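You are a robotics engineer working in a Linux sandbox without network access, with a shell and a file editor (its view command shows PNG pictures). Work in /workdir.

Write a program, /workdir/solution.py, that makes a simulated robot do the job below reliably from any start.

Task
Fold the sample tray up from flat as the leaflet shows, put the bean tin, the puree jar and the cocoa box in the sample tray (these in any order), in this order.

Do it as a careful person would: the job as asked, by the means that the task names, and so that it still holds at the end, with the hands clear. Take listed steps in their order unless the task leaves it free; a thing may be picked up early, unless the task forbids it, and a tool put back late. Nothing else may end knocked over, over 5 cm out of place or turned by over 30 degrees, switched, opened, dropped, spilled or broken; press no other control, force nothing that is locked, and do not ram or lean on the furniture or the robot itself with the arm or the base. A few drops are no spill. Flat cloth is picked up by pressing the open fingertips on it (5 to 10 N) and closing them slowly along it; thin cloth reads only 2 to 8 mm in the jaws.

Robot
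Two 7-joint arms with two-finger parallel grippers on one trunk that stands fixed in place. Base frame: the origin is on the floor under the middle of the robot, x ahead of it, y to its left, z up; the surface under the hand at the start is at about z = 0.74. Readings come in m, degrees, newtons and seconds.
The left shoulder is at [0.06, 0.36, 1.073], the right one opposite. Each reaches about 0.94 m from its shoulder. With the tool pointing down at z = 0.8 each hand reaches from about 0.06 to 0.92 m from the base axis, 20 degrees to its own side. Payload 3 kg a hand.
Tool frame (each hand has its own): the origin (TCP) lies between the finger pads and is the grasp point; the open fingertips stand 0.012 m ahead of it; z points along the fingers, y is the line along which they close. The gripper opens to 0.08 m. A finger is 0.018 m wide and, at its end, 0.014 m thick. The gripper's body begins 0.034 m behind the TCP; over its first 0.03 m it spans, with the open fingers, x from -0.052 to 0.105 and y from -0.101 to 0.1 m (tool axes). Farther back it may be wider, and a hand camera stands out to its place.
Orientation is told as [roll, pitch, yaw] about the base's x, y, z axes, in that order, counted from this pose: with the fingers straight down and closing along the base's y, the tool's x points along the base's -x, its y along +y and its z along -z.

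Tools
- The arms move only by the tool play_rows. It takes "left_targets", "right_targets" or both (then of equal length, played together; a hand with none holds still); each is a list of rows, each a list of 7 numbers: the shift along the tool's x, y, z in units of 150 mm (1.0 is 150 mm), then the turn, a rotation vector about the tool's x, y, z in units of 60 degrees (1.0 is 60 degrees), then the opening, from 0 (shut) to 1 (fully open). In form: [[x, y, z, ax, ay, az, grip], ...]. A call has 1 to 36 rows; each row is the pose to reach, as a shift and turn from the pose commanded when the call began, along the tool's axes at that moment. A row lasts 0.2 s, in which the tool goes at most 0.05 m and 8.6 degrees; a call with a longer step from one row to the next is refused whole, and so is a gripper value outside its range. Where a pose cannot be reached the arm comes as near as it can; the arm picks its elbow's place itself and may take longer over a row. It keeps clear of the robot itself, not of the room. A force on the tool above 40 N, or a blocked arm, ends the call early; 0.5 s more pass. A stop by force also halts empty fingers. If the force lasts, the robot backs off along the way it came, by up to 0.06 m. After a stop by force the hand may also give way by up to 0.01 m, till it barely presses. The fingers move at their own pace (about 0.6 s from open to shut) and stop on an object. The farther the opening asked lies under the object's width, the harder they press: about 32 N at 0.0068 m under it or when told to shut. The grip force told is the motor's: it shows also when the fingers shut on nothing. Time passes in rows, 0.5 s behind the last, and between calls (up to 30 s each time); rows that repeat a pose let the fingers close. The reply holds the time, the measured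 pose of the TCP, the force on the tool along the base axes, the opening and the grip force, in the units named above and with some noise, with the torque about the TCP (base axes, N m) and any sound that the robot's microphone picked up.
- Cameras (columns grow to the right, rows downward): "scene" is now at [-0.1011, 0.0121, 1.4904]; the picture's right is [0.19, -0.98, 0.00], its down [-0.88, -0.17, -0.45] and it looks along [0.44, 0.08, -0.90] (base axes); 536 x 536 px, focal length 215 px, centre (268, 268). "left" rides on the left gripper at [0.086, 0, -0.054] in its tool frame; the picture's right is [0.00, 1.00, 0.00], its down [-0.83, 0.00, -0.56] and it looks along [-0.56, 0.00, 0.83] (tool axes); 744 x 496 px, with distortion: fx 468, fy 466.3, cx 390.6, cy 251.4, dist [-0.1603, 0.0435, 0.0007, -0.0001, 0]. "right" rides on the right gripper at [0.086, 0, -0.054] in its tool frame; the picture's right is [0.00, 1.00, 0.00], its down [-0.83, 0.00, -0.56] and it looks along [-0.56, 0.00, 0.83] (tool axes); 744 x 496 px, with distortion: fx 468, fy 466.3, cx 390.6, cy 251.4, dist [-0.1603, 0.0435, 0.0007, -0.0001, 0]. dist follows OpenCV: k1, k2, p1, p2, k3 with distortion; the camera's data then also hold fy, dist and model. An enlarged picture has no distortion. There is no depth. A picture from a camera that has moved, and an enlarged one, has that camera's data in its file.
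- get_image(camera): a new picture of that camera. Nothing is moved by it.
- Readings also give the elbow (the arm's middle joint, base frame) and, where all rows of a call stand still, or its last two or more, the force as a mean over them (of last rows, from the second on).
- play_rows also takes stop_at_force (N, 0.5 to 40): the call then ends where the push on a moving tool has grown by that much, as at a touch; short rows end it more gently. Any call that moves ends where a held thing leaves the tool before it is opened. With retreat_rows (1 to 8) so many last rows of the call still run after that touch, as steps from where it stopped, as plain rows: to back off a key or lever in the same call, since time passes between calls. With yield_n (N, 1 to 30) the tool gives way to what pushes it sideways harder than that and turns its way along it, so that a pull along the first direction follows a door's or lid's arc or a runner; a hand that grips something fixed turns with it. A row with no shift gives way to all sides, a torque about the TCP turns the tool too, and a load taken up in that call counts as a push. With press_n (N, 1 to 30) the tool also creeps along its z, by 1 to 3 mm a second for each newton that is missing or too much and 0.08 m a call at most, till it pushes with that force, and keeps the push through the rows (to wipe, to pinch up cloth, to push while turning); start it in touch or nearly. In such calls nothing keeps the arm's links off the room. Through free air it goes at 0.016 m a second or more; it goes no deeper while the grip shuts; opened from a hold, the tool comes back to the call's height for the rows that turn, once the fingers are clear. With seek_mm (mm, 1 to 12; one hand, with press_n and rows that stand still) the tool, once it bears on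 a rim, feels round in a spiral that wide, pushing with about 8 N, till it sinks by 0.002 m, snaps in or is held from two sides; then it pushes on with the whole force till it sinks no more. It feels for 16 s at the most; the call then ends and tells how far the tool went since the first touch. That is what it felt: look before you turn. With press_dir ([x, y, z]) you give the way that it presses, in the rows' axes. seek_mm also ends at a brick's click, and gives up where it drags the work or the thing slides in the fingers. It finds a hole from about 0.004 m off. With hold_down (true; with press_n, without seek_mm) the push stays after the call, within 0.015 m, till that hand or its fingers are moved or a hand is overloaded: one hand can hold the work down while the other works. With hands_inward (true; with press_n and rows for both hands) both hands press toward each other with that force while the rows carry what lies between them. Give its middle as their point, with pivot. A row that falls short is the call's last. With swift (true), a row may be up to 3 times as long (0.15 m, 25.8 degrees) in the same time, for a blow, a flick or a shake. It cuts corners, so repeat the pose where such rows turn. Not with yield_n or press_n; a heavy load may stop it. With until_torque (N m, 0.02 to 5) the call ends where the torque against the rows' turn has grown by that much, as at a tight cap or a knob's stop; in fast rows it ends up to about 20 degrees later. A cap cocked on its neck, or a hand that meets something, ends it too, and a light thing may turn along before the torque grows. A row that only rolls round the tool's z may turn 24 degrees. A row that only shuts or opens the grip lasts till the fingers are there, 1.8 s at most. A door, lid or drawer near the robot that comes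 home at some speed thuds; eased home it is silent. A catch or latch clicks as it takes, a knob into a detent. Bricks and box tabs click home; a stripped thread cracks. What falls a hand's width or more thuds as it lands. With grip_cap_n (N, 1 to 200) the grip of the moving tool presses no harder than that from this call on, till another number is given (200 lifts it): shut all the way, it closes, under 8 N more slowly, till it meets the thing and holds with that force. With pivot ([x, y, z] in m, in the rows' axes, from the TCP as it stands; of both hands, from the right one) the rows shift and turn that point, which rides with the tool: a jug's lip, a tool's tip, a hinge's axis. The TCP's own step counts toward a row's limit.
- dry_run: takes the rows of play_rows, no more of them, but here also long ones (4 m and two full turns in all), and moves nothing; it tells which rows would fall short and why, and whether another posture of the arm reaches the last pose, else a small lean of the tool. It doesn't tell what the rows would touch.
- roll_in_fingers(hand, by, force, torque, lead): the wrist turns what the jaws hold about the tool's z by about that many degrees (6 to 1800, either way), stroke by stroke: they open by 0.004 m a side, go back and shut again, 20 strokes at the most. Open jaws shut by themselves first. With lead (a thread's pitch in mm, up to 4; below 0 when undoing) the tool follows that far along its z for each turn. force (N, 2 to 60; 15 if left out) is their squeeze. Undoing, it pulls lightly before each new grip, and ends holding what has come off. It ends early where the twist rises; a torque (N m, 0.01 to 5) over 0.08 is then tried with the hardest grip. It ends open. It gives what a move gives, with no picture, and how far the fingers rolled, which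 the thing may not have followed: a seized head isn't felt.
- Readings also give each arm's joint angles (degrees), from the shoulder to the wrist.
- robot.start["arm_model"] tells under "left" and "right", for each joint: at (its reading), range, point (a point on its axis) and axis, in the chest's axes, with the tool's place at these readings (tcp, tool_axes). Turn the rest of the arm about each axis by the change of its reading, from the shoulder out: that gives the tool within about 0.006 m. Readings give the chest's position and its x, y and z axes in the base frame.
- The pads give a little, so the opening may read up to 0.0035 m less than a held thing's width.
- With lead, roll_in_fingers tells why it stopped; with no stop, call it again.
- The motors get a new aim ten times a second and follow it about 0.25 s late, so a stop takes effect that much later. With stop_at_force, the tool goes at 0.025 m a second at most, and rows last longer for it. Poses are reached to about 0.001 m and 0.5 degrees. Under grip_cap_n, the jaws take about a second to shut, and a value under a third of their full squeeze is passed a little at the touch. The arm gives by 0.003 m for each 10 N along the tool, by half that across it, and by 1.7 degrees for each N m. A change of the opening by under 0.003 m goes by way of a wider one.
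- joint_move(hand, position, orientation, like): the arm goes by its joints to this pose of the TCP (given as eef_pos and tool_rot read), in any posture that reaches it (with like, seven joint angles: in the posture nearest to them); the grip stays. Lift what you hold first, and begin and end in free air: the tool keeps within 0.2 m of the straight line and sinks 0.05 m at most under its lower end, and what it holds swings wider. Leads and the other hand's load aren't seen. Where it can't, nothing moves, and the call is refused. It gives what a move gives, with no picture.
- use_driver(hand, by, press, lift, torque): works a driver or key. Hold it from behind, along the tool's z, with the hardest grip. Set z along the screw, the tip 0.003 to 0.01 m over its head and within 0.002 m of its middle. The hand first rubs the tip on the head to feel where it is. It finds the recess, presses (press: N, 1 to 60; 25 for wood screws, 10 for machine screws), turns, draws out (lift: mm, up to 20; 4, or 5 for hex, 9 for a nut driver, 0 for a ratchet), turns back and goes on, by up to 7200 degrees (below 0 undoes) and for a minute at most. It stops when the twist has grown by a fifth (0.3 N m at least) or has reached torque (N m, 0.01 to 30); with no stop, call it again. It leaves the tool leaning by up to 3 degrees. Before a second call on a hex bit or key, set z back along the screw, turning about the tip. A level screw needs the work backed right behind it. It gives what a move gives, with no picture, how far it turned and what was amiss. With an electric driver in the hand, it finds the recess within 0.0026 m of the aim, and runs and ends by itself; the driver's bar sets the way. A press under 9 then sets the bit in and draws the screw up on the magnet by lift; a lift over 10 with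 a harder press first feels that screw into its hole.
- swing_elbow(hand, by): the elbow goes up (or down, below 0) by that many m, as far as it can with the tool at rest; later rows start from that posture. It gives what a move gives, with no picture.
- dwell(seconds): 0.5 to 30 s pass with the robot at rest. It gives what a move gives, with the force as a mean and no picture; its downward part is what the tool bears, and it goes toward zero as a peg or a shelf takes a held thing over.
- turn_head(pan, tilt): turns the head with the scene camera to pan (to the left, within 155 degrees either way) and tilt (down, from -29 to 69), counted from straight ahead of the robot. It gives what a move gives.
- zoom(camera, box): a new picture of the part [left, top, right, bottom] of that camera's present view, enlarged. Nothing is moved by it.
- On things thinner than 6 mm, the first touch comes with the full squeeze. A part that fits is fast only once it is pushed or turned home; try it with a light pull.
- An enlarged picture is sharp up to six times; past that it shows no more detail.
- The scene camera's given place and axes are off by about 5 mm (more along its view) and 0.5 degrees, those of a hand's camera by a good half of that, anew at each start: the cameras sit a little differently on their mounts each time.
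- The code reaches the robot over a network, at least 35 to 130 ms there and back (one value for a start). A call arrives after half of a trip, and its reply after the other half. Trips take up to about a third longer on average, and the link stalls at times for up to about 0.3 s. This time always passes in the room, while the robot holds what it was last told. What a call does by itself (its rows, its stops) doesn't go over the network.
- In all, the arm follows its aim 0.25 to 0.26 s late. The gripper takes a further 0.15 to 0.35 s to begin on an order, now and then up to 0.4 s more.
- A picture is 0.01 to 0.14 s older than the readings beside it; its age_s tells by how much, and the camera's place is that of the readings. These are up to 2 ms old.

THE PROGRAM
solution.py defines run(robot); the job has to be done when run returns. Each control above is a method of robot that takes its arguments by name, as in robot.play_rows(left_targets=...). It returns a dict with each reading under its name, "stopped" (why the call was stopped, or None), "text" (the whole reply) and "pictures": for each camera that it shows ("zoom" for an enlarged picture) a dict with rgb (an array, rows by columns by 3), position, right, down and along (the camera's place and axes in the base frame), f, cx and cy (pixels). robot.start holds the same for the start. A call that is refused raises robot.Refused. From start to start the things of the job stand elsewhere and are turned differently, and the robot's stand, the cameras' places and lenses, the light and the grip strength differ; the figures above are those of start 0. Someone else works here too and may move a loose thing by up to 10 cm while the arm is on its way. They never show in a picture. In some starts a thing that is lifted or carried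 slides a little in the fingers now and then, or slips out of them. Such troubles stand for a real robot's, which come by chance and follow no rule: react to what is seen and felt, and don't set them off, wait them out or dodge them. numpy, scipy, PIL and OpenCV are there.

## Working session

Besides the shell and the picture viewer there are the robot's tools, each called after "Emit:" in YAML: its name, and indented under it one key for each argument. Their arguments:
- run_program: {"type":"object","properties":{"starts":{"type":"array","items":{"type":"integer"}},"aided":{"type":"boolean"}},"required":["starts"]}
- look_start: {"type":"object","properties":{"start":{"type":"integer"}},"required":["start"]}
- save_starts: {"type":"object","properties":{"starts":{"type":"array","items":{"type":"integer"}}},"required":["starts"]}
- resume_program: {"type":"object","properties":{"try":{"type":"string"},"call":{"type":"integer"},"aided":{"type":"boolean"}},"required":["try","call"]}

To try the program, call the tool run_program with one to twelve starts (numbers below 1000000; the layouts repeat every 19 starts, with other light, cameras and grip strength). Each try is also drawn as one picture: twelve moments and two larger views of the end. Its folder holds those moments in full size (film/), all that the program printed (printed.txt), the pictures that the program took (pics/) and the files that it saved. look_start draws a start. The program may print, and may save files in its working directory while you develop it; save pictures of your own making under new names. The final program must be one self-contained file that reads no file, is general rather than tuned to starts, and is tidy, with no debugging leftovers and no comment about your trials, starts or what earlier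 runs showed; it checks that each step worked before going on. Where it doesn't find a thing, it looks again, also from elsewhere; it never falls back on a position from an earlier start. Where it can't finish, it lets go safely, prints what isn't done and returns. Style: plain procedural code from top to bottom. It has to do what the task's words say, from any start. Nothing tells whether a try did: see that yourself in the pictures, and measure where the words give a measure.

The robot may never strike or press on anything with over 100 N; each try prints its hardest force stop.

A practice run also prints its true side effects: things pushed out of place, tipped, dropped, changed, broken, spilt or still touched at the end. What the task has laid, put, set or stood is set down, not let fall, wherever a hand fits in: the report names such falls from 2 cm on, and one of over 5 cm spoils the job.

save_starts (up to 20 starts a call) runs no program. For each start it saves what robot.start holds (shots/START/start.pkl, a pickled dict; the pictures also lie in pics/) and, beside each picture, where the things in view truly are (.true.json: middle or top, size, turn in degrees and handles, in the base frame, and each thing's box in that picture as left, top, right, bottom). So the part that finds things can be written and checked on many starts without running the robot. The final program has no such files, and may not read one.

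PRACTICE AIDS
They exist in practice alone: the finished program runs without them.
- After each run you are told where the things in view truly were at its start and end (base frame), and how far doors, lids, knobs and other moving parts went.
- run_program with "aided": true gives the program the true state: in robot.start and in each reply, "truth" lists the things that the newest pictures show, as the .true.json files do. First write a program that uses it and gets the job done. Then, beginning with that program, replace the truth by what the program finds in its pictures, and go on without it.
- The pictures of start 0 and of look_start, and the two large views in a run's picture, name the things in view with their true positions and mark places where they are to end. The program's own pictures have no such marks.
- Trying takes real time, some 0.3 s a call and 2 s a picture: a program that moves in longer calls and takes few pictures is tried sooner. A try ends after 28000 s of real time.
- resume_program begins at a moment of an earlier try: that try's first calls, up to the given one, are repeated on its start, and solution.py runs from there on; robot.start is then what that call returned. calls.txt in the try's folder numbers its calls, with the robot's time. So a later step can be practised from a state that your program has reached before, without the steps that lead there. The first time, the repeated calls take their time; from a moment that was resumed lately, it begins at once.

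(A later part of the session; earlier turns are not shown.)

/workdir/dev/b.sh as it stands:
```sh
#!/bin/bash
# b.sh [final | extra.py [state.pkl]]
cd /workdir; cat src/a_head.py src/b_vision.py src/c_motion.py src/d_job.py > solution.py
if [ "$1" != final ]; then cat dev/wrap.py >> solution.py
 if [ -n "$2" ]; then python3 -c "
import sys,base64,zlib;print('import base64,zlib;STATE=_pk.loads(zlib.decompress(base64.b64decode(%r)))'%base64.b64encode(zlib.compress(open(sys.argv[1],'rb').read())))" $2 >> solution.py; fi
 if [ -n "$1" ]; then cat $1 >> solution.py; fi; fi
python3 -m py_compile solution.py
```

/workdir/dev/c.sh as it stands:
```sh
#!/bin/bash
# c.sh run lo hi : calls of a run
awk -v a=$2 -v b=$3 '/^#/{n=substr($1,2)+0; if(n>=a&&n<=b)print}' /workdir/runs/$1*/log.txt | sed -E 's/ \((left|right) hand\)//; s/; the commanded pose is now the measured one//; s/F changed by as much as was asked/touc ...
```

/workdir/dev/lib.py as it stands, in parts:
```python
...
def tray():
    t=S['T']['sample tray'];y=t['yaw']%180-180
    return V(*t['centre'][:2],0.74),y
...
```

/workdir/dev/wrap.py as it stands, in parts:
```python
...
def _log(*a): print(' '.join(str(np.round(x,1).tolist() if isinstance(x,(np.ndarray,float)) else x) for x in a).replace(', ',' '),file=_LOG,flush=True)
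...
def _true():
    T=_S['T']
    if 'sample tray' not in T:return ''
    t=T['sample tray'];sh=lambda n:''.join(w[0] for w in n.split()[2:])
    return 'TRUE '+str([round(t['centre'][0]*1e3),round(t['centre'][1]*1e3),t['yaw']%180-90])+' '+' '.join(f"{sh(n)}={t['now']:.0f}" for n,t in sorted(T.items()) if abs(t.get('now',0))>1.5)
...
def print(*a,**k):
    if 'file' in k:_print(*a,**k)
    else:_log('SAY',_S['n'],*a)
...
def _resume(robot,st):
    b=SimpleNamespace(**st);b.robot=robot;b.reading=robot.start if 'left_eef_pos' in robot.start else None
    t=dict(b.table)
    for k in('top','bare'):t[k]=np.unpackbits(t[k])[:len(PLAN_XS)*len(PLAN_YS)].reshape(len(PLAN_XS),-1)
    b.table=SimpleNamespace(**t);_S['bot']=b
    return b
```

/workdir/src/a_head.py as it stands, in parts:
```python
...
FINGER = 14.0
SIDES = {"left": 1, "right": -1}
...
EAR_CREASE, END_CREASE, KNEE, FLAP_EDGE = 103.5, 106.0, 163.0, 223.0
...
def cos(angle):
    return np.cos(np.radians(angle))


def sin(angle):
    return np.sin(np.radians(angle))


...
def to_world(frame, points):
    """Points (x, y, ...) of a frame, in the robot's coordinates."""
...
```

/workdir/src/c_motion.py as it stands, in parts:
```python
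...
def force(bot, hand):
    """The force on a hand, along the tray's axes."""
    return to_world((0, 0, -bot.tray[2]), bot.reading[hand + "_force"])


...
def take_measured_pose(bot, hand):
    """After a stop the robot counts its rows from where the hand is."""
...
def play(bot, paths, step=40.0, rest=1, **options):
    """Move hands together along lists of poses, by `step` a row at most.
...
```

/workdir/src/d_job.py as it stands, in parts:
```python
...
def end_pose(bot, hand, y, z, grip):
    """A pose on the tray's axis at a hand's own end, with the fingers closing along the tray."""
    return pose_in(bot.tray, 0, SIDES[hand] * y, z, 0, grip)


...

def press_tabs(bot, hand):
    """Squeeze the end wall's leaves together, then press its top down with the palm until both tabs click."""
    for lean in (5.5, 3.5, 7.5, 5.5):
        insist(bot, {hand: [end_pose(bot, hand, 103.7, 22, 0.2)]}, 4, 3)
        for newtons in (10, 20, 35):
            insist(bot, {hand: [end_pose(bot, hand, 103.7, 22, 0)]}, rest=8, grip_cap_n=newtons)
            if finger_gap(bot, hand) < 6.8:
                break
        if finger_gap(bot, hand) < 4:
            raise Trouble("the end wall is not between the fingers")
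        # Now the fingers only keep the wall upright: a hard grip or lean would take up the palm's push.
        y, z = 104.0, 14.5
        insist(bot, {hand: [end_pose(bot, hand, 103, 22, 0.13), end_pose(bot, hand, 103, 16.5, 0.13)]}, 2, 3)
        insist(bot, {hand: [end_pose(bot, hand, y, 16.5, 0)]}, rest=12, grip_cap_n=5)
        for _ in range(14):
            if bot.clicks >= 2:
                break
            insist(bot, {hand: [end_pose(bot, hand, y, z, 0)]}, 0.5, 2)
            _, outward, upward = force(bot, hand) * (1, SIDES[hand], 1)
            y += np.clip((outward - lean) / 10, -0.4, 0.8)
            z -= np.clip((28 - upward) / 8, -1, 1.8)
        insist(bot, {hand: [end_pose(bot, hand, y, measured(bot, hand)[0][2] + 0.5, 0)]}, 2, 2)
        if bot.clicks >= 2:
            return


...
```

```bash
cd /workdir; C=130 dev/c.sh 047_start25 306 436 | sed 's/press_tabs//; s/ j-*[0-9]*,-*[0-9]*$//'
```

```text
#306 travel<roll_end l [-0.7 67.8 117.8] F [0.0 0.2 0.1] g0.0 r [-1.4 -247.1 118.2] F [-0.6 0.2 -0.7] g0.3 t641
#307 travel<roll_end swing_elbow left [6.0 10.9 30.2 141.2 -11.1 29.9 -44.2] None
#308 travel<roll_end swing_elbow right [-11.7 -1.5 28.5 156.3 1.8 25.4 15.0] None
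#309 travel<roll_end l [0.4 68.0 21.8] F [-0.1 1.0 0.4] g0.0 r [-0.6 -247.8 5.2] F [0.0 0.9 -0.9] g0.3 t645
#310 touch_down<lift_panel r [2.0 -249.0 0.3] F [-0.2 0.9 -0.6] g0.3 stopped in row 12: touch t648
#311 lift_panel<roll_end r [1.8 -248.8 1.3] F [-0.1 1.0 -0.1] g0.3 t649
#312 hold_tray<lift_panel l [-0.2 68.4 11.6] F [-0.6 0.3 0.0] g0.0 stopped in row 12: touch t652
#313 bear_down<hold_tray l [2.5 67.7 11.1] F [0.2 3.0 19.8] g0.0 t655
#314 lift_panel<roll_end r [0.7 -241.3 1.9] F [0.5 0.8 0.0] g0.3 t656
#315 meet_edge<lift_panel r [1.5 -241.3 1.0] F [-0.3 -0.2 1.0] g0.3 t657
#316 meet_edge<lift_panel r [1.3 -240.3 0.3] F [-0.0 -0.4 -0.7] g0.3 t658
#317 meet_edge<lift_panel r [2.0 -240.1 0.4] F [-0.0 -0.7 -0.4] g0.3 t660
#318 meet_edge<lift_panel r [1.9 -239.0 0.6] F [-0.2 0.3 -0.4] g0.3 t661
#319 meet_edge<lift_panel r [1.9 -239.0 0.6] F [0.6 -0.1 -0.4] g0.3 t662
#320 meet_edge<lift_panel r [1.8 -238.3 0.9] F [1.1 0.7 0.2] g0.3 t663
#321 meet_edge<lift_panel r [1.3 -237.2 0.9] F [0.1 0.5 -0.2] g0.3 t665
#322 meet_edge<lift_panel r [1.2 -236.4 0.3] F [0.2 -1.6 2.5] g0.3 t666
#323 meet_edge<lift_panel r [1.0 -235.5 0.2] F [0.5 0.7 0.3] g0.3 t667
#324 meet_edge<lift_panel r [1.8 -235.4 0.8] F [-0.3 -0.2 -0.2] g0.3 t668
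#325 meet_edge<lift_panel r [1.8 -235.4 0.8] F [0.3 -0.6 -0.4] g0.3 t670
#326 meet_edge<lift_panel r [1.4 -234.6 0.6] F [0.4 -1.4 0.3] g0.3 t671
#327 meet_edge<lift_panel r [1.5 -234.5 0.5] F [-1.7 -2.6 -0.3] g0.3 t672
#328 meet_edge<lift_panel r [1.6 -234.5 0.5] F [-2.5 -2.2 -0.1] g0.3 t673
#329 meet_edge<lift_panel r [1.7 -234.4 0.5] F [0.6 -5.6 -0.7] g0.3 t674
#330 lift_panel<roll_end r [2.5 -184.1 46.2] F [0.3 -1.3 0.7] g0.3 t682
#331 roll_end r [1.4 -228.0 40.2] F [1.0 -0.5 1.2] g79.9 t686
#332 roll_end r [1.4 -106.2 50.1] F [-0.4 0.6 1.5] g80.1 t694
#333 roll_end r [0.9 -104.5 34.5] F [0.0 0.1 -0.3] g80.1 t695
#334 roll_end r [1.7 -103.7 23.1] F [-1.9 1.1 4.2] g20.9 t697
#335  r [1.9 -104.7 22.4] F [-0.0 -3.4 2.7] g18.4 t699
#336  r [2.3 -108.1 22.0] F [2.1 -10.3 3.4] g7.6 t701
#337  r [2.4 -108.4 22.0] F [3.1 -9.1 0.9] g6.0 t704
#338  r [1.3 -105.4 17.4] F [-0.6 -4.2 4.4] g12.4 t707
#339  r [1.4 -105.1 16.5] F [0.2 -4.5 4.0] g12.5 t710
#340  r [1.4 -105.0 15.5] F [-0.9 -4.5 5.7] g12.5 t712
#341  r [1.5 -104.9 15.3] F [-2.7 -6.9 10.6] g12.6 t714
#342  r [1.8 -104.8 15.1] F [-3.4 -4.7 16.3] g12.7 t715
#343  r [1.9 -105.3 15.2] F [-2.9 -3.6 19.5] g12.7 t717
#344  r [2.1 -104.8 14.9] F [-5.2 -5.3 20.0] g13.4 t719
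#345  r [2.0 -104.6 14.5] F [-3.4 -5.3 22.7] g13.5 t720
#346  r [2.1 -104.6 14.4] F [-1.9 -5.7 21.4] g13.6 t722
#347  r [2.2 -104.6 14.2] F [-3.1 -5.5 22.2] g13.9 t723
#348  r [2.5 -104.5 13.9] F [-3.2 -7.0 24.5] g14.0 t724
#349  r [2.6 -104.6 13.7] F [-3.1 -6.4 22.6] g14.0 t726
#350  r [2.6 -104.7 13.4] F [-4.6 -6.7 25.5] g13.9 t727
#351  r [2.6 -104.8 13.4] F [-3.6 -3.9 27.3] g13.9 t728
#352  r [2.6 -104.8 13.4] F [-5.0 -3.9 27.8] g13.6 t730
#353  r [2.6 -104.8 13.4] F [-5.3 -6.8 28.4] g13.6 t731
#354  r [2.4 -105.1 13.6] F [1.9 -2.8 2.5] g12.8 t733
#355  r [0.7 -104.1 21.1] F [0.1 0.9 -0.3] g16.1 t735
#356  r [1.2 -107.6 21.2] F [1.2 -7.5 0.3] g6.0 t738
#357  r [1.1 -104.8 17.1] F [-0.4 -7.1 4.9] g11.8 t741
#358  r [1.2 -105.0 17.1] F [0.6 -5.2 3.3] g11.4 t744
#359  r [1.2 -106.3 15.2] F [-0.1 -7.8 5.4] g8.5 t746
#360  r [1.5 -106.3 14.7] F [-1.8 -6.6 8.4] g8.4 t748
#361  r [1.7 -106.2 14.3] F [-3.8 -6.1 12.4] g8.6 t750
#362  r [2.2 -106.1 13.8] F [-3.2 -7.3 14.0] g8.9 t752
#363  r [2.2 -106.2 13.8] F [-2.7 -4.5 19.5] g8.7 t753
#364  r [2.2 -106.2 13.7] F [-4.7 -5.8 22.8] g8.7 t755
#365  r [2.2 -106.2 13.7] F [-4.3 -5.8 22.4] g8.7 t756
#366  r [2.3 -106.2 13.7] F [-4.5 -6.4 25.9] g8.7 t758
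#367  r [2.3 -106.2 13.7] F [-4.7 -6.2 24.9] g8.7 t759
#368  r [2.3 -106.2 13.7] F [-5.2 -6.7 25.4] g8.7 t760
#369  r [2.3 -106.3 13.7] F [-4.1 -3.8 25.0] g8.6 t762
#370  r [2.3 -106.3 13.7] F [-6.1 -3.7 27.3] g8.6 t763
#371  r [2.3 -106.3 13.7] F [-5.7 -4.6 28.1] g8.6 t764
#372  r [2.3 -106.4 13.7] F [-4.9 -2.3 26.8] g8.6 t765
#373  r [2.3 -107.7 14.1] F [0.4 -1.9 2.6] g6.6 t768
#374  r [1.4 -104.5 20.6] F [-0.1 0.4 0.2] g16.7 t770
#375  r [1.5 -107.2 20.5] F [0.5 -7.0 1.4] g6.1 t773
#376  r [1.7 -104.7 16.4] F [-1.1 -4.1 3.2] g11.3 t776
#377  r [1.5 -106.9 15.9] F [2.3 -7.4 1.2] g6.4 t779
#378  r [1.6 -106.9 15.9] F [-1.0 -8.0 5.7] g6.4 t781
#379  r [1.6 -106.8 15.9] F [-3.5 -9.7 14.5] g6.4 t783
#380  r [1.9 -106.7 15.8] F [-4.4 -9.7 16.1] g6.4 t784
#381  r [2.4 -106.7 15.2] F [-4.6 -9.2 16.9] g6.4 t786
#382  r [2.6 -106.7 14.7] F [-3.6 -8.2 19.0] g6.4 t788
#383  r [2.7 -106.7 14.4] F [-5.0 -7.5 22.7] g6.4 t790
#384  r [2.8 -106.7 14.4] F [-3.9 -8.0 21.9] g6.4 t791
#385  r [2.9 -106.6 14.2] F [-2.1 -8.4 25.0] g6.5 t792
#386  r [2.9 -106.6 14.1] F [-1.6 -8.3 24.3] g6.5 t794
#387  r [3.0 -106.5 14.0] F [-5.2 -8.9 25.9] g6.5 t795
#388  r [3.0 -106.5 13.7] F [-5.7 -10.1 27.5] g6.5 t796
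#389  r [3.1 -106.5 13.6] F [-5.5 -9.4 27.5] g6.5 t797
#390  r [3.2 -106.4 13.5] F [-3.8 -9.9 27.5] g6.5 t799
#391  r [3.3 -106.5 13.4] F [-3.3 -7.8 28.2] g6.5 t800
#392  r [3.2 -106.6 13.4] F [4.4 -2.2 2.4] g6.5 t802
#393  r [1.3 -104.2 20.3] F [-0.6 -1.0 0.0] g16.2 t804
#394  r [0.9 -106.5 20.5] F [-0.2 -6.6 0.6] g6.6 t807
#395  r [2.4 -104.1 15.9] F [-0.9 -4.2 2.0] g11.5 t810
#396  r [1.7 -106.1 15.4] F [0.5 -6.9 0.8] g7.5 t813
#397  r [1.9 -106.0 14.6] F [-2.0 -7.3 6.1] g7.6 t815
#398  r [2.0 -106.0 14.5] F [0.2 -6.0 7.9] g7.5 t816
#399  r [2.1 -105.8 14.1] F [-2.4 -6.7 12.4] g7.9 t818
#400  r [2.2 -105.8 13.8] F [-4.7 -4.7 17.0] g8.0 t820
#401  r [2.2 -105.7 13.8] F [-2.9 -8.2 19.3] g8.0 t822
#402  r [2.2 -105.8 13.8] F [-4.0 -6.4 22.2] g8.0 t823
#403  r [2.2 -105.8 13.8] F [-3.6 -6.0 23.5] g8.0 t825
#404  r [2.3 -105.7 13.7] F [-3.9 -6.7 24.6] g8.0 t826
#405  r [2.3 -105.7 13.7] F [-3.9 -7.6 26.1] g8.0 t827
#406  r [2.4 -105.7 13.7] F [-6.3 -6.8 27.5] g8.0 t829
#407  r [2.4 -105.7 13.7] F [-5.2 -7.5 29.1] g8.0 t830
#408  r [2.4 -105.7 13.7] F [-5.2 -8.7 28.8] g8.0 t831
#409  r [2.4 -105.8 13.7] F [-3.4 -4.2 23.0] g7.9 t832
#410  r [2.4 -105.7 13.7] F [-5.5 -7.8 30.0] g8.0 t834
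#411  r [2.0 -106.6 14.2] F [0.8 -2.7 3.5] g6.6 t836
#412 let_go r [2.2 -106.3 15.0] F [-2.2 0.6 1.9] g79.4 t839
#413 let_go r [0.2 -106.8 67.3] F [0.2 -1.0 -0.8] g79.8 t841
#414 travel<inspect l [-2.8 13.7 204.9] F [-0.4 -0.3 0.5] g79.9 r [-45.0 -522.6 320.4] F [0.3 0.2 -0.3] g79.8 t846
#415 travel<inspect l [-3.0 13.6 204.9] F [-1.0 1.5 0.3] g79.9 r [-45.0 -522.4 320.5] F [0.5 0.1 0.0] g79.8 t847
#416 travel<inspect l [0.1 15.8 214.1] F [-0.1 0.0 0.0] g79.9 t848
#417 inspect get_image left
#418 travel<park l [-51.0 523.3 320.6] F [0.2 0.3 -0.9] g79.9 t853
#419 travel<park l [-51.3 522.9 320.2] F [0.9 1.2 -0.2] g79.9 t854
#420 survey<make_room get_image scene
#421 survey<make_room zoom scene
#422 survey<make_room zoom scene
#423 survey<make_room zoom scene
#424 travel<inspect l [-0.8 14.9 215.1] F [-0.2 0.7 -0.5] g79.9 r [-39.3 -515.9 320.6] F [-0.3 -0.8 0.5] g79.8 t860
#425 travel<inspect l [-0.2 15.3 215.0] F [-0.1 -0.2 0.3] g79.9 r [-39.1 -516.2 320.4] F [-1.3 0.2 0.0] g79.8 t861
#426 inspect get_image left
#427 travel<roll_end l [-0.6 69.0 120.3] F [0.9 0.4 0.7] g0.0 r [3.2 -252.6 118.4] F [-0.3 -0.1 -0.4] g79.8 t867
#428 travel<roll_end swing_elbow left [7.1 11.1 29.1 140.4 -10.6 30.2 -45.8] None
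#429 travel<roll_end l [1.1 68.5 22.3] F [0.5 0.5 0.3] g0.0 r [2.5 -254.5 56.4] F [0.1 0.6 -0.1] g79.8 t869
#430 hold_tray<roll_end l [-0.2 67.7 11.7] F [0.2 0.3 -0.2] g0.0 stopped in row 13: touch t873
#431 bear_down<hold_tray l [3.3 67.5 11.4] F [0.8 1.8 20.8] g0.0 t875
#432 roll_end r [2.3 -126.5 56.4] F [-6.9 0.1 22.8] g79.6 t882
#433 roll_end r [2.5 -100.5 56.7] F [-2.8 -4.2 22.2] g29.4 t886
#434 roll_end r [3.9 -99.5 58.1] F [1.4 -0.1 3.9] g34.0 stopped in row 5: F passed its limit at 44 N  t888
#435 travel<park l [-51.4 524.8 319.0] F [0.4 0.8 -0.1] g79.7 r [-39.3 -517.2 320.1] F [-0.0 0.9 0.8] g80.1 t892
#436 travel<park l [-51.2 524.5 319.0] F [-0.6 0.1 -0.5] g79.7 r [-39.1 -517.0 320.0] F [-0.1 0.1 0.4] g80.1 t894
```

```bash
cd /workdir; cat > dev/press.py <<'E'
import sys,re,glob
for run in sys.argv[1:]:
  for d in sorted(glob.glob('/workdir/runs/'+run+'*')):
    L=open(d+'/log.txt').read().split('\n');print('==',d.split('/')[-1])
    rounds=[];cur=None;prevz=0
    for l in L:
        if l.startswith('INSPECT'):
            if cur: rounds.append(cur);cur=None;rounds.append(l[:200])
            last=l
        m=re.match(r'#(\d+) insist<press_tabs ([lr]) \[(\S+) (\S+) (\S+)\] F \[(\S+) (\S+) (\S+)\] g(\S+)(.*)',l)
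        if not m: continue
        n,h=int(m[1]),m[2];x,y,z,fx,fy,fz,g=map(float,m.groups()[2:9]);e=1 if h=='l' else -1
        row=(n,h,x,y*e,z,fx,fy*e,fz,g,m[10].count('click'),'STOP' if 'limit' in m[10] else '')
        if cur is None or (z>19 and prevz<19):
            if cur: rounds.append(cur)
            cur=[]
        cur.append(row);prevz=z
    if cur: rounds.append(cur)
    for r in rounds:
        if isinstance(r,str): print('   ',r.split('TRUE')[1][:20], ' '.join(re.findall(r'[lr](?:ow|iw|wt)=\S+',r)));continue
        hi=[a for a in r if a[4]>19];lo=[a for a in r if a[4]<=19]
        s=f"#{r[0][0]}{r[0][1]} n{len(r)} "
        if hi: a=hi[-1];s+=f"pinch y{a[3]} Fy{a[6]} g{a[8]} | "
        cl=[a for a in r if a[9]]
        if len(lo)>2:
            a=lo[1];s+=f"light y{a[3]} Fy{a[6]} g{a[8]} | "
            a=lo[-2];s+=f"end x{a[2]} y{a[3]} z{a[4]} F{a[5]},{a[6]},{a[7]} g{a[8]} "
        s+=' '.join(f"CLICK{a[9]}@z{a[4]},F{a[7]}" for a in cl)+''.join(a[10] for a in r)
        print(s)
E
python3 dev/press.py 044 045 046 047
```

```text
== 044_start16
#366r n8 light y104.4 Fy5.8 g6.2 | end x1.1 y104.0 z13.7 F-0.0,7.6,22.6 g6.8 CLICK2@z12.8,F21.4
     [344 2 0.0] bw=84 f riw=93 row=90 rwt=86
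#411l n6 light y103.9 Fy4.9 g6.6 | end x0.7 y103.5 z13.7 F-2.0,5.9,17.1 g7.4 CLICK2@z12.6,F18.5
     [345 2 0.0] bw=85 f liw=92 low=90 lwt=88 riw=93 row=90 rwt=86
== 044_start2
#277r n42 light y106.2 Fy7.5 g12.5 | end x1.1 y105.4 z13.8 F-6.1,6.5,24.2 g10.2 
     [555 -11 -2.0] bw=8 riw=69 row=52 rwt=42
#444r n42 light y106.5 Fy1.4 g34.8 | end x0.3 y106.4 z12.7 F-7.1,7.1,27.4 g34.6 
     [561 -8 1.0] bw=86  riw=73 row=52 rwt=17
== 044_start5
#387r n24 light y105.4 Fy6.7 g9.2 | end x2.4 y103.9 z13.0 F-0.4,7.9,20.5 g6.7 CLICK2@z12.8,F22.2STOP
     [450 -21 -6.0] bw=8 liw=92 low=90 lwt=87
#453l n8 light y104.2 Fy5.4 g6.1 | end x1.8 y103.9 z14.1 F-4.4,7.6,22.1 g6.2 CLICK2@z12.8,F19.9
     [451 -20 -6.0] bw=8 liw=93 low=90 lwt=87 riw=92 row=90 rwt=87
== 045_start2
#7r n35 light y106.1 Fy10.7 g7.2 | end x1.1 y104.5 z13.2 F-3.5,8.1,15.9 g6.8 CLICK2@z12.8,F17.3
== 046_start2
#19r n18 pinch y107.1 Fy4.6 g6.3 | CLICK2@z21.1,F24.7
     [556 -11 -2.0] bw=8 riw=87 row=90 rwt=92
#94l n13 pinch y105.3 Fy3.4 g6.3 | light y105.2 Fy4.1 g6.3 | end x-1.2 y104.8 z14.1 F-4.3,6.6,18.8 g6.6 CLICK2@z12.6,F20.6
     [554 -10 -2.0] bw=8 liw=92 low=90 lwt=88 riw=88 row=90 rwt=92
== 047_start22
#402r n2 pinch y103.2 Fy0.7 g1.9 | 
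     [430 3 1.0] bw=76 f 
== 047_start25
#335r n20 pinch y108.4 Fy9.1 g6.0 | light y105.1 Fy4.5 g12.5 | end x2.6 y104.8 z13.4 F-5.3,6.8,28.4 g13.6 
#355r n19 pinch y107.6 Fy7.5 g6.0 | light y105.0 Fy5.2 g11.4 | end x2.3 y106.4 z13.7 F-4.9,2.3,26.8 g8.6 
#374r n19 pinch y107.2 Fy7.0 g6.1 | light y106.9 Fy7.4 g6.4 | end x3.3 y106.5 z13.4 F-3.3,7.8,28.2 g6.5 
#393r n19 pinch y106.5 Fy6.6 g6.6 | light y106.1 Fy6.9 g7.5 | end x2.4 y105.7 z13.7 F-5.5,7.8,30.0 g8.0 
     [443 -1 -1.0] bw=84 riw=74 row=52 rwt=38
== 047_start27
#326r n19 pinch y104.2 Fy8.9 g6.3 | light y104.0 Fy7.1 g6.3 | end x2.3 y103.8 z13.7 F-1.8,5.7,28.2 g6.0 
#345r n12 pinch y103.4 Fy7.2 g6.2 | light y103.1 Fy3.9 g6.3 | end x1.7 y103.1 z12.8 F-1.3,4.4,22.6 g6.5 CLICK2@z12.8,F22.6
     [435 4 1.0] bw=87 f liw=93 low=90 lwt=87
#396l n13 pinch y105.7 Fy2.1 g5.8 | light y105.3 Fy2.9 g6.1 | end x-0.3 y104.7 z12.7 F-4.6,6.0,23.9 g6.7 CLICK2@z12.7,F23.9
     [436 5 1.0] bw=88 f liw=93 low=90 lwt=86 riw=92 row=90 rwt=87
== 047_start28
#376r n14 pinch y104.6 Fy0.1 g5.9 | light y104.9 Fy-1.5 g6.2 | end x1.6 y104.3 z12.6 F-3.9,6.0,25.6 g6.7 CLICK2@z12.6,F25.6
     [426 0 0.0] bw=88 f liw=92 low=90 lwt=88
#433l n11 pinch y104.3 Fy5.3 g5.9 | light y104.2 Fy3.9 g6.3 | end x2.1 y103.7 z12.7 F-5.6,6.2,18.7 g6.9 CLICK2@z12.7,F18.7
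     [428 0 0.0] bw=88 f liw=92 low=90 lwt=87 riw=92 row=90 rwt=87
== 047_start31
#374r n20 pinch y107.4 Fy9.6 g6.2 | light y105.0 Fy3.9 g10.8 | end x0.0 y106.4 z13.6 F1.2,5.4,21.8 g6.2 
#394r n15 pinch y106.4 Fy7.8 g6.3 | light y106.2 Fy8.4 g6.7 | end x-0.8 y106.1 z12.6 F-4.0,6.6,24.6 g7.2 CLICK2@z12.6,F24.6
     [426 4 -1.0] bw=85  riw=93 row=90 rwt=86
#448l n13 pinch y105.8 Fy3.6 g6.3 | light y105.2 Fy3.6 g6.3 | end x1.5 y104.7 z12.7 F-2.8,4.1,20.9 g6.4 CLICK2@z12.7,F20.9
     [427 5 -2.0] bw=85  liw=93 low=90 lwt=86 riw=93 row=90 rwt=86
== 047_start34
#369r n15 pinch y104.0 Fy1.3 g10.6 | light y106.3 Fy5.2 g6.0 | end x3.1 y105.9 z12.8 F-5.6,6.6,20.8 g6.5 CLICK2@z12.8,F20.8
     [611 -1 -2.0] bw=85 riw=92 row=90 rwt=87
#423l n15 pinch y107.4 Fy6.1 g5.7 | light y105.5 Fy3.9 g6.3 | end x1.0 y105.4 z12.7 F-0.5,4.7,18.6 g6.2 CLICK2@z12.7,F18.6
     [611 1 -2.0] bw=85  liw=92 low=90 lwt=87 riw=92 row=90 rwt=87
```

```bash
cd /workdir; grep -nE "^(INSPECT)" runs/047_start22/log.txt | cut -c1-220 | tail -11;  X="travel|survey|inspect|park" C=130 dev/c.sh 047_start22 378 484 | sed 's/press_tabs//; s/ j-*[0-9]*,-*[0-9]*$//' | awk '!/meet_edge/ || NR<22'
```

```text
377:INSPECT 339 [434.9 2.4 0.3] [86 82 86 86 -1 0] TRUE [433 4 0.0] bw=82 fw=86 rbe=90 rfe=90
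399:INSPECT 360 [431.4 1.4 0.3] [88 78 88 87 86 86] TRUE [431 4 0.0] bw=78 fw=86 lbe=87 lfe=88 rbe=90 rfe=90
412:INSPECT 371 [431.4 1.4 0.3] [86 76 88 87 86 86] TRUE [431 4 0.0] bw=78 fw=86 lbe=87 lfe=88 rbe=90 rfe=90
462:INSPECT 416 [431.3 1.7 0.5] [86 76 86 88 2 2] TRUE [430 3 1.0] bw=76 fw=86 lbe=87 lfe=88 rbe=90 rfe=90
528:INSPECT 475 [430.2 75.6 1.1] [83 77 86 87 40 54] TRUE [429 77 1.0] bw=77 fw=82 lbe=87 lfe=88 rbe=90 rfe=92 riw=46 row=48 rwt=5
571:INSPECT 511 [429.0 125.5 1.1] [82 76 89 90 48 61] TRUE [428 126 1.0] bw=77 fw=81 lbe=87 lfe=88 rbe=90 rfe=92 riw=46 row=50 rwt=19
594:INSPECT 530 [429.8 160.4 1.0] [79 78 88 89 30 90] TRUE [428 161 1.0] bw=78 fw=79 lbe=87 lfe=88 rbe=90 rfe=92 riw=42 row=56 rwt=31
669:INSPECT 595 [427.7 192.0 0.9] [80 77 87 88 60 62] TRUE [427 194 1.0] bw=78 fw=78 lbe=87 lfe=88 rbe=90 rfe=92 riw=42 row=56 rwt=31
701:INSPECT 623 [430.6 220.4 0.8] [79 78 86 87 40 88] TRUE [429 222 1.0] bw=78 fw=78 lbe=87 lfe=88 rbe=90 rfe=91 riw=42 row=56 rwt=31
758:INSPECT 673 [430.9 244.4 0.7] [80 76 86 86 40 106] TRUE [430 246 1.0] bw=78 fw=79 lbe=87 lfe=88 rbe=90 rfe=91 riw=42 row=56 rwt=31
811:INSPECT 719 [432.1 274.5 -0.0] [80 76 87 87 40 88] TRUE [432 276 0.0] bw=78 fw=78 lbe=87 lfe=88 rbe=90 rfe=92 riw=42 row=56 rwt=31
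#378 hold_tray<lift_panel l [-1.8 67.4 11.7] F [0.7 0.2 0.2] g0.2 stopped in row 13: touch t807
#379 bear_down<hold_tray l [0.8 66.7 10.8] F [0.3 5.6 23.2] g0.2 t809
#380 lift_panel<roll_end r [0.1 -241.4 2.3] F [-0.8 -1.9 0.2] g0.2 t810
#381 meet_edge<lift_panel r [-0.3 -241.4 1.3] F [-0.1 0.2 0.5] g0.2 t812
#382 meet_edge<lift_panel r [0.8 -240.3 1.4] F [-0.2 0.1 0.1] g0.2 t813
#383 meet_edge<lift_panel r [0.4 -240.6 0.5] F [-0.6 -0.2 -0.1] g0.2 t815
#384 meet_edge<lift_panel r [0.3 -239.4 0.8] F [-0.3 -0.7 -0.3] g0.2 t816
#385 meet_edge<lift_panel r [0.3 -239.4 0.7] F [0.8 0.4 -0.2] g0.2 t817
#386 meet_edge<lift_panel r [-0.0 -238.6 0.5] F [-0.0 -0.6 0.2] g0.2 t818
#387 meet_edge<lift_panel r [-0.3 -237.5 0.5] F [0.2 0.3 0.0] g0.2 t819
#388 meet_edge<lift_panel r [-0.3 -237.5 0.4] F [0.5 0.1 -1.1] g0.2 t820
#389 meet_edge<lift_panel r [0.7 -236.6 0.2] F [0.2 0.1 3.2] g0.2 t822
#390 meet_edge<lift_panel r [0.5 -236.6 0.3] F [0.2 -0.6 1.2] g0.2 t823
#391 meet_edge<lift_panel r [0.3 -235.3 0.6] F [0.2 -0.5 0.0] g0.2 t824
#392 meet_edge<lift_panel r [0.2 -235.3 0.5] F [0.4 0.7 0.5] g0.2 t825
#393 meet_edge<lift_panel r [-0.1 -234.6 0.7] F [-0.6 -0.1 -0.6] g0.2 t826
#394 meet_edge<lift_panel r [-0.1 -234.4 0.7] F [0.5 -2.4 -0.1] g0.2 t828
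#395 meet_edge<lift_panel r [-0.1 -234.4 0.8] F [1.0 -2.2 -0.1] g0.2 t829
#396 meet_edge<lift_panel r [-0.1 -234.2 0.3] F [0.1 -5.9 2.1] g0.2 t830
#397 lift_panel<roll_end r [0.2 -185.2 45.4] F [0.4 0.5 0.4] g0.2 t837
#398 roll_end r [0.1 -226.2 39.9] F [-0.9 0.3 -0.7] g80.1 t841
#399 roll_end r [0.4 -104.3 51.4] F [-0.4 0.1 0.3] g80.1 t849
#400 roll_end r [-0.9 -103.0 35.0] F [-0.2 0.1 -0.8] g80.1 t850
#401 roll_end r [0.4 -103.1 20.9] F [0.6 0.7 -0.4] g17.8 t853
#402  r [-0.1 -103.2 21.3] F [0.5 0.3 -0.2] g15.8 t854
#403  r [0.3 -103.2 21.6] F [-2.8 -0.7 0.3] g1.9 t858
#404 let_go<keep_trying r [0.2 -103.2 22.0] F [0.4 -0.3 1.1] g80.0 t861
#405 let_go<keep_trying r [0.7 -103.9 76.3] F [-0.7 0.1 0.8] g80.0 t862
#421 touch_down<lift_panel r [-0.3 -250.6 0.3] F [-0.2 0.3 0.2] g0.0 stopped in row 14: touch t888
#422 lift_panel<roll_end r [0.8 -250.4 1.3] F [1.2 1.0 0.5] g0.0 t889
#423 hold_tray<lift_panel l [1.5 67.3 11.6] F [-0.1 -0.7 -0.2] g0.2 stopped in row 12: touch t892
#424 bear_down<hold_tray l [3.1 66.9 10.7] F [0.7 3.4 23.4] g0.2 t895
#425 lift_panel<roll_end r [0.9 -242.1 1.5] F [0.9 0.1 0.3] g0.0 t896
#441 lift_panel<roll_end r [0.1 -184.4 45.8] F [0.2 -1.2 0.4] g0.0 t921
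#442 roll_end r [-0.1 -228.8 39.8] F [0.9 -0.3 -0.9] g79.5 t925
#443 roll_end r [1.5 -106.5 57.8] F [-5.0 -4.0 20.0] g79.0 t933
#444 roll_end r [3.2 -104.5 57.0] F [-0.3 -1.4 3.4] g79.7 stopped in row 4: F passed its limit at 52 N  t934
#456 grasp<put_aside get_image left
#457 grasp<put_aside l [120.7 212.2 74.5] F [0.2 -0.4 -0.7] g79.9 t950
#458 grasp<put_aside l [120.1 211.3 18.5] F [0.3 0.3 -1.0] g79.9 t953
#459 grasp<put_aside l [120.1 212.0 18.7] F [0.8 0.2 0.2] g51.0 t956
#460 carry<move_thing l [118.9 211.9 29.2] F [-0.3 -0.1 -0.6] g51.0 t957
#461 carry<move_thing l [112.3 293.9 97.1] F [0.4 0.4 -0.5] g51.0 t959
#462 lower<carry l [113.8 293.8 30.8] F [-0.5 0.2 -2.2] g51.0 t963
#463 lower<carry l [115.2 293.7 18.8] F [0.1 0.3 -0.2] g51.0 stopped in row 14: touch t966
#464 let_go<move_thing l [115.2 293.7 18.8] F [0.3 -0.0 0.1] g68.8 t968
#465 let_go<move_thing l [113.6 294.0 73.4] F [0.3 0.6 0.4] g68.8 t970
#480 hold_tray<roll_end l [1.1 68.6 11.0] F [-0.2 0.1 -0.4] g0.2 stopped in row 13: touch t994
#481 bear_down<hold_tray l [2.6 68.1 10.6] F [0.2 3.9 22.9] g0.2 t996
#482 roll_end r [-0.3 -130.8 61.0] F [0.3 -0.0 3.2] g78.0 stopped in row 35: F passed its limit at 44 N  t1004
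```

```bash
cd /workdir; cat dev/lifts.py; python3 dev/lifts.py 044 047 2>&1 | cut -c1-200 | head -60
```

```text
import sys,glob,re
for run in sys.argv[1:]:
  for d in sorted(glob.glob(f'/workdir/runs/{run}*')):
    L=open(d+'/log.txt').read().split('\n')
    for i,l in enumerate(L):
        if ' meet_edge<' in L[i-1] and ' lift_panel<' in l:
            g=lambda s:re.findall(r'\[([^]]*)\]',s)
            td=[x for x in L[max(0,i-45):i] if 'touch_down<lift_panel' in x][-1]
            nx=next((x for x in L[i:] if x.startswith(('INSPECT','SAY'))),'')
            n=0
            while ' meet_edge<' in L[i-1-n]:n+=1
            print(d[-11:],l.split()[0],'wall' if 'crease' in l else 'end ','gr',g(td)[0].split()[2],'n',n,'|'.join(g(L[i-k])[0].split()[2]+' '+g(L[i-k])[1] for k in(2,1)),'@',g(L[i-1])[0].split()[:2],'end F',g(l)[1],'->',(g(nx)[1][:14] if nx.startswith('INS') else nx[-40:]))
044_start16 #99 wall gr 0.6 n 16 1.1 -3.9 -2.2 1.0|1.1 -4.8 -3.3 0.6 @ ['-134.2', '-67.7'] end F -0.3 0.6 -0.5 -> 25 8
044_start16 #149 wall gr 0.3 n 26 1.3 -3.0 -1.0 1.5|0.5 -4.9 0.1 0.8 @ ['-130.6', '-67.1'] end F -2.1 0.1 0.1 -> 86 4
044_start16 #205 wall gr 0.2 n 12 0.4 3.8 -0.8 2.3|0.6 3.8 0.2 0.2 @ ['135.8', '-63.1'] end F 1.2 0.2 1.0 -> 86 86
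044_start16 #333 end  gr 0.3 n 14 0.4 1.1 -3.5 -0.2|0.4 1.6 -6.0 1.1 @ ['0.1', '-235.3'] end F -0.4 0.0 0.1 -> the end wall is not between the fingers.
044_start16 #404 end  gr 0.6 n 7 0.5 0.6 3.2 0.3|0.9 0.4 4.8 0.0 @ ['1.0', '238.3'] end F 1.3 0.7 0.7 -> 84 84
/044_start2 #120 wall gr 0.2 n 21 0.4 -4.3 -3.2 2.0|0.4 -5.9 -2.1 2.5 @ ['-131.5', '-65.5'] end F -1.8 1.2 -0.2 -> 87 0
/044_start2 #178 wall gr 0.4 n 13 0.4 3.0 -0.8 1.1|0.4 4.7 -1.1 0.9 @ ['138.1', '-65.7'] end F 2.3 0.2 2.0 -> 86 88
/044_start2 #270 end  gr 0.2 n 6 0.9 -0.4 -3.8 2.1|0.9 -0.4 -5.1 1.5 @ ['-0.8', '-241.3'] end F -0.1 -1.5 -0.2 ->  right end wall: the tabs did not click.
/044_start5 #170 wall gr 0.4 n 13 0.3 -2.9 -1.0 -0.6|0.3 -4.6 -3.9 0.5 @ ['-136.0', '-66.4'] end F 0.1 -0.2 0.9 -> 26 0
/044_start5 #277 wall gr 0.5 n 11 0.4 2.8 0.7 -0.3|0.7 5.2 -0.8 -0.6 @ ['136.2', '-66.0'] end F 1.3 0.0 2.6 -> 86 88
/044_start5 #380 end  gr 0.5 n 11 0.4 1.5 -5.9 3.3|0.5 0.9 -6.2 -0.3 @ ['0.3', '-237.4'] end F 0.7 -1.5 0.8 -> 86 86 86 89
/044_start5 #446 end  gr 0.3 n 13 0.8 0.6 3.7 0.4|0.9 1.4 5.5 -1.1 @ ['0.5', '236.9'] end F 0.9 1.3 0.1 -> 84 88
047_start22 #137 wall gr 0.5 n 16 0.8 -4.7 -4.0 1.8|0.8 -5.6 -4.0 1.5 @ ['-135.7', '-64.6'] end F -0.8 0.2 -0.2 -> 8 5
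047_start22 #178 wall gr 0.3 n 15 0.4 -3.6 -3.1 1.3|0.4 -5.5 -3.6 0.8 @ ['-135.4', '-66.1'] end F -2.6 -0.6 1.1 -> 85 4
047_start22 #240 wall gr 0.4 n 17 1.2 3.4 -3.1 -0.9|1.0 4.9 -1.2 0.1 @ ['134.5', '-64.4'] end F 1.9 -0.2 3.0 -> 85 85
047_start22 #397 end  gr 0.2 n 16 0.8 1.0 -2.2 -0.1|0.3 0.1 -5.9 2.1 @ ['-0.1', '-234.2'] end F 0.4 0.5 0.4 -> the end wall is not between the fingers.
047_start22 #441 end  gr 0.3 n 15 0.6 0.2 -3.5 1.7|0.6 0.3 -5.4 0.7 @ ['0.6', '-234.9'] end F 0.2 -1.2 0.4 ->  commanded pose is now the measured one.
047_start25 #116 wall gr 0.3 n 11 0.8 -4.0 -0.8 0.7|0.8 -4.6 -3.4 0.6 @ ['-136.6', '-66.0'] end F 0.5 -0.2 -0.3 -> 22 0
047_start25 #160 wall gr 0.3 n 19 0.1 -5.3 -3.7 3.0|0.5 -5.8 -3.5 2.2 @ ['-133.0', '-66.5'] end F -1.9 0.1 0.9 -> 89 0
047_start25 #204 wall gr 0.4 n 17 0.8 3.4 -1.3 0.4|0.7 4.7 -0.6 -0.4 @ ['133.9', '-64.3'] end F 1.5 0.6 1.9 -> 88 90
047_start25 #330 end  gr 0.3 n 15 0.5 -2.5 -2.2 -0.1|0.5 0.6 -5.6 -0.7 @ ['1.7', '-234.4'] end F 0.3 -1.3 0.7 -> 86 86 88 89 52
047_start27 #115 wall gr 0.5 n 25 0.4 -3.6 -1.0 -0.7|0.4 -5.3 -0.6 1.5 @ ['-131.9', '-65.7'] end F -3.0 -0.3 1.9 -> 88 0
047_start27 #170 wall gr 0.4 n 8 0.7 3.0 0.1 0.3|0.5 3.7 0.3 -0.5 @ ['138.7', '-64.9'] end F 1.1 -0.0 -0.6 -> 88 88
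047_start27 #321 end  gr 0.2 n 14 0.5 0.1 -2.4 -0.4|0.9 0.7 -5.4 -0.4 @ ['1.1', '-235.0'] end F -0.3 -1.2 -0.3 -> 89 86 86 90 90
047_start27 #391 end  gr 0.4 n 9 0.7 1.0 2.4 -0.7|0.4 -0.3 4.6 0.8 @ ['-1.7', '239.3'] end F 0.2 0.2 0.6 -> 88 89 90 77
047_start28 #107 wall gr 0.2 n 9 0.4 -2.1 0.3 -0.5|0.5 -4.2 -0.2 0.1 @ ['-138.4', '-64.9'] end F -0.5 0.4 -0.4 -> 1 0
047_start28 #140 wall gr 0.5 n 6 1.0 -3.6 -2.0 0.5|1.2 -4.4 -1.8 0.6 @ ['-138.2', '-64.1'] end F -0.2 -0.5 -1.1 -> 12 0
047_start28 #181 wall gr 0.4 n 14 0.7 -3.8 -2.7 1.0|0.7 -5.0 -2.2 1.7 @ ['-135.4', '-67.3'] end F -1.0 1.3 1.1 -> 90 0
047_start28 #247 wall gr 0.4 n 21 0.6 3.8 -2.5 0.6|0.6 4.8 -1.8 -0.3 @ ['131.7', '-65.7'] end F 1.6 0.4 3.0 -> 90 89
047_start28 #371 end  gr 0.5 n 13 0.9 0.5 -2.5 0.6|0.7 -2.1 -6.5 0.4 @ ['-0.0', '-236.2'] end F -0.8 -1.0 0.5 -> 88 87 90 86 90
047_start28 #428 end  gr 0.5 n 14 0.6 1.9 3.3 0.7|0.5 0.4 5.6 0.8 @ ['0.4', '237.4'] end F -0.2 1.2 0.4 -> 90 84 90 80
047_start31 #121 wall gr 0.4 n 10 0.5 -2.4 -0.3 0.1|0.4 -5.1 -2.6 0.6 @ ['-137.9', '-65.3'] end F -0.3 0.8 -0.2 -> 3 2
047_start31 #163 wall gr 0.3 n 12 0.2 -3.8 -0.8 0.6|0.2 -5.5 -2.2 1.7 @ ['-135.9', '-69.0'] end F -1.4 -0.4 2.1 -> 88 0
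047_start31 #233 wall gr 0.6 n 21 1.3 3.3 -0.3 -0.5|0.6 5.8 -1.2 0.1 @ ['131.8', '-68.3'] end F 1.5 -0.0 2.4 -> 90 86
047_start31 #369 end  gr 0.4 n 20 0.3 0.2 -5.2 2.3|0.4 0.2 -5.6 0.5 @ ['-2.5', '-232.2'] end F -1.0 -1.2 -0.2 -> 85 86 88 91 90
047_start31 #443 end  gr 0.4 n 8 0.5 -0.1 5.4 2.8|0.5 0.7 6.2 1.7 @ ['1.0', '239.2'] end F -0.8 0.7 -0.1 -> 85 87 90 73
047_start34 #102 wall gr 0.3 n 17 0.5 -1.9 -0.6 0.7|0.5 -4.2 -1.1 -0.3 @ ['-134.2', '-65.1'] end F -0.2 -0.2 -1.2 -> 12 4
047_start34 #140 wall gr 0.2 n 14 0.5 -2.8 0.2 1.3|0.4 -6.7 -3.0 3.7 @ ['-136.0', '-65.5'] end F -2.2 0.7 2.0 -> 86 2
047_start34 #198 wall gr 0.2 n 16 0.3 2.3 0.1 1.6|0.5 4.2 0.2 0.1 @ ['133.8', '-65.4'] end F 2.4 0.4 1.4 -> 88 86
047_start34 #299 end  gr 0.5 n 14 0.8 -0.3 -2.0 -0.1|1.0 0.5 -5.1 -1.0 @ ['-0.5', '-235.8'] end F -0.4 -1.3 -0.4 ->  commanded pose is now the measured one.
047_start34 #418 end  gr 0.3 n 11 0.3 -1.5 3.6 2.3|0.5 -0.1 5.0 0.6 @ ['-0.6', '236.3'] end F -0.8 1.7 0.8 -> 90 85 87 71
```

```bash
cd /workdir; cat > dev/r5.py <<'E'
def peek(bot,tag=''):
    bot.robot.get_image(camera='scene');_log('PEEK',tag,_true())
def setup(robot,dy,grips):
    bot=_resume(robot,STATE)
    bot.tray=np.array([*to_world(bot.tray,(0,dy)),bot.tray[2]])
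    for h,g in zip(SIDES,grips):
        take_measured_pose(bot,h);bot.aim[h][5]=g
    return bot
E
cp dev/r5.py /tmp/x.py; cat >> /tmp/x.py <<'E'
def main(robot):
    bot=setup(robot,2.3,(0,1));hand='right'
    def finger(y, z, grip):
        return end_pose(bot, hand, y + FINGER + 40 * grip, z, grip)
    peek(bot)
    arc = [finger(END_CREASE + 77 * cos(angle), 1.5 + 77 * sin(angle), 1) for angle in range(33, 130, 3)]
    for k in range(0,len(arc),3):
        play(bot,{hand:arc[k:k+3]},5,0);peek(bot,'L'+str(np.round(force(bot,'left'),1)))
E
dev/b.sh /tmp/x.py runs/047_start22/state416.pkl; sed -n 438,446p runs/047_start22/calls.txt | cut -c1-150
```

```text
438 911.5 s play_rows
439 912.7 s play_rows
440 913.8 s play_rows
441 921.0 s play_rows
442 925.2 s play_rows
443 933.2 s play_rows
444 934.3 s play_rows
445 938.5 s play_rows
446 939.8 s play_rows
```

Emit:
resume_program:
  try: "047_start22"
  call: 442
  aided: true

```text
start 22: the program ran to its end; ended at 939 s after 23 calls; force stops 0; side effects: sample tray right inner is still touched; sample tray front is still touched; sample tray back is still touched; picture: runs/048_start22/film.png
truly, at the start (base frame, m): sample tray middle [0.467, -0.231, 0.741], turned -80.0 degrees; bean tin middle [0.348, 0.465, 0.765], turned 31.0 degrees; sample tray inside top [0.471, -0.23, 0.742], turned -80.0 degrees; puree jar middle [0.303, -0.216, 0.764], turned -17.0 degrees; cocoa box middle [0.517, 0.074, 0.763], turned -54.0 degrees; leaflet middle [0.798, 0.002, 0.873], turned -93.0 degrees; sample tray right outer wall middle [0.491, -0.363, 0.741], turned to 0.0 degrees (shut 90.0, open 0.0); sample tray right wall top middle [0.496, -0.393, 0.741], turned to 0.0 degrees (shut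 90.0, open 0.0); sample tray right front ear middle [0.399, -0.378, 0.741], turned to 0.0 degrees (shut 90.0, open 0.0); sample tray right inner wall middle [0.502, -0.423, 0.741], turned to 0.0 degrees (shut 90.0, open 0.0); sample tray right back ear middle [0.582, -0.345, 0.741], turned to 0.0 degrees (shut 90.0, open 0.0); sample tray front wall middle [0.374, -0.248, 0.741], turned to 0.0 degrees (shut 90.0, open 0.0); sample tray back wall middle [0.56, -0.214, 0.741], turned to 0.0 degrees (shut 90.0, open 0.0); sample tray left back ear middle [0.534, -0.083, 0.741], turned to 0.0 degrees (shut 90.0, open 0.0); sample tray left inner wall middle [0.431, -0.038, 0.741], turned to 0.0 degrees (shut 90.0, open 0.0); sample tray left wall top middle [0.437, -0.068, 0.741], turned to 0.0 degrees (shut 90.0, open 0.0)
truly, at the end (base frame, m): sample tray middle [0.429, 0.003, 0.741], turned -89.0 degrees; bean tin middle [0.348, 0.465, 0.765], turned 31.0 degrees; sample tray inside top [0.433, 0.003, 0.742], turned -89.0 degrees; puree jar middle [0.366, -0.408, 0.764], turned -12.0 degrees; cocoa box middle [0.537, 0.298, 0.763], turned -53.0 degrees; sample tray right wall top middle [0.431, -0.103, 0.8], turned to 8.3 degrees (shut 90.0, open 0.0); sample tray right inner wall middle [0.431, -0.075, 0.801], turned to 85.0 degrees (shut 90.0, open 0.0); sample tray right outer wall middle [0.431, -0.103, 0.77], turned to 89.3 degrees (shut 90.0, open 0.0); sample tray left back ear middle [0.472, 0.108, 0.775], turned to 87.1 degrees (shut 90.0, open 0.0); sample tray right front ear middle [0.393, -0.101, 0.769], turned to 90.4 degrees (shut 90.0, open 0.0); sample tray left outer wall middle [0.427, 0.137, 0.741], turned to 0.0 degrees (shut 90.0, open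 0.0); sample tray back wall middle [0.503, 0.004, 0.769], turned to 75.2 degrees (shut 90.0, open 0.0); sample tray front wall middle [0.362, 0.002, 0.77], turned to 87.7 degrees (shut 90.0, open 0.0); sample tray left inner wall middle [0.426, 0.199, 0.741], turned to 0.0 degrees (shut 90.0, open 0.0); leaflet middle [0.798, 0.002, 0.873], turned -93.0 degrees
truly, parts that move: sample tray right outer wall turns from 90 (shut) to 0 (open) degrees: 0 at the start, 0 to 89.3 on the way, 89.3 at the end; sample tray right wall top turns from 90 (shut) to 0 (open) degrees: 0 at the start, -1.2 to 10.8 on the way, 8.3 at the end; sample tray right front ear turns from 90 (shut) to 0 (open) degrees: 0 at the start, -12.3 to 151.6 on the way, 90.4 at the end; sample tray right inner wall turns from 90 (shut) to 0 (open) degrees: 0 at the start, -0.1 to 87 on the way, 85 at the end; sample tray right back ear turns from 90 (shut) to 0 (open) degrees: 0 at the start, -14.8 to 150.5 on the way, 105.5 at the end; sample tray front wall turns from 90 (shut) to 0 (open) degrees: 0 at the start, 0 to 143.9 on the way, 87.7 at the end; sample tray back wall turns from 90 (shut) to 0 (open) degrees: 0 at the start, 0 to 145.1 on the way, 75.2 at the end; sample tray left back ear turns from 90 (shut) to 0 (open) degrees: 0 at the start, -14.8 to 146.5 on the way, 87.1 at the end
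```

```bash
cd /workdir; grep -v get_image runs/048_start22/log.txt | sed -E 's/ j-?[0-9]+,-?[0-9]+$//; s/lbe=\S+ lfe=\S+ //' | cut -c1-150
```

```text
PEEK  TRUE [430 3 1.0] bw=74 fw=89 rfe=90 riw=76 rwt=8
#2 main r [0.9 -220.0 48.9] F [0.5 -0.5 -0.4] g79.8 t927
PEEK L[ 1.1  2.  22.7] TRUE [430 3 1.0] bw=74 fw=89 rbe=90 rfe=90 riw=77 row=8 rwt=9
#4 main r [0.8 -212.4 57.9] F [0.3 -0.5 -0.8] g79.8 t928
PEEK L[ 1.9  2.1 22. ] TRUE [430 3 1.0] bw=74 fw=89 rbe=90 rfe=90 riw=77 row=16 rwt=10
#6 main r [1.1 -202.2 65.4] F [0.8 -1.6 0.9] g79.8 t929
PEEK L[ 1.3  1.6 21.2] TRUE [430 3 1.0] bw=74 fw=89 rbe=90 rfe=90 riw=79 row=23 rwt=10
#8 main r [1.0 -191.6 71.0] F [-0.3 -1.8 -0.8] g79.7 t930
PEEK L[ 0.7  2.2 22.3] TRUE [430 3 1.0] bw=74 fw=89 rbe=90 rfe=90 riw=81 row=31 rwt=10
#10 main r [1.0 -180.2 75.2] F [0.4 -1.0 0.1] g79.8 t932
PEEK L[ 1.7  2.2 21.7] TRUE [430 3 1.0] bw=74 fw=89 rbe=90 rfe=90 riw=82 row=38 rwt=10
#12 main r [0.8 -168.3 77.3] F [0.3 -1.3 0.5] g79.8 t933
PEEK L[ 1.4  2.6 20.6] TRUE [430 3 1.0] bw=74 fw=89 rbe=90 rfe=90 riw=84 row=46 rwt=10
#14 main r [1.0 -156.6 77.2] F [0.1 0.1 0.8] g79.8 t934
PEEK L[ 1.   1.2 22.4] TRUE [429 3 1.0] bw=74 fw=89 rbe=90 rfe=90 riw=86 row=54 rwt=10
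#16 main r [0.7 -144.6 75.6] F [1.1 -1.2 0.3] g79.8 t935
PEEK L[ 1.4  2.  22.2] TRUE [429 3 1.0] bw=74 fw=89 rbe=90 rfe=90 riw=87 row=62 rwt=9
#18 main r [0.6 -132.4 71.9] F [0.1 -1.4 1.3] g79.9 t937
PEEK L[ 0.4  2.3 23. ] TRUE [429 3 1.0] bw=74 fw=89 rbe=90 rfe=90 riw=87 row=71 rwt=9
#20 main r [0.3 -121.5 67.5] F [1.2 -0.0 0.1] g79.9 t938
PEEK L[ 1.5  2.  21.7] TRUE [429 3 1.0] bw=74 fw=89 rbe=92 rfe=90 riw=86 row=80 rwt=9
#22 main r [1.3 -111.5 62.4] F [0.9 -0.2 3.6] g79.9 t939
PEEK L[-2.1  2.  23.5] TRUE [429 3 1.0] bw=75 fw=88 rbe=106 rfe=90 riw=85 row=89 rwt=8
END 23 cpu 0.9 wall 18:11:43 from 17:56:13
```

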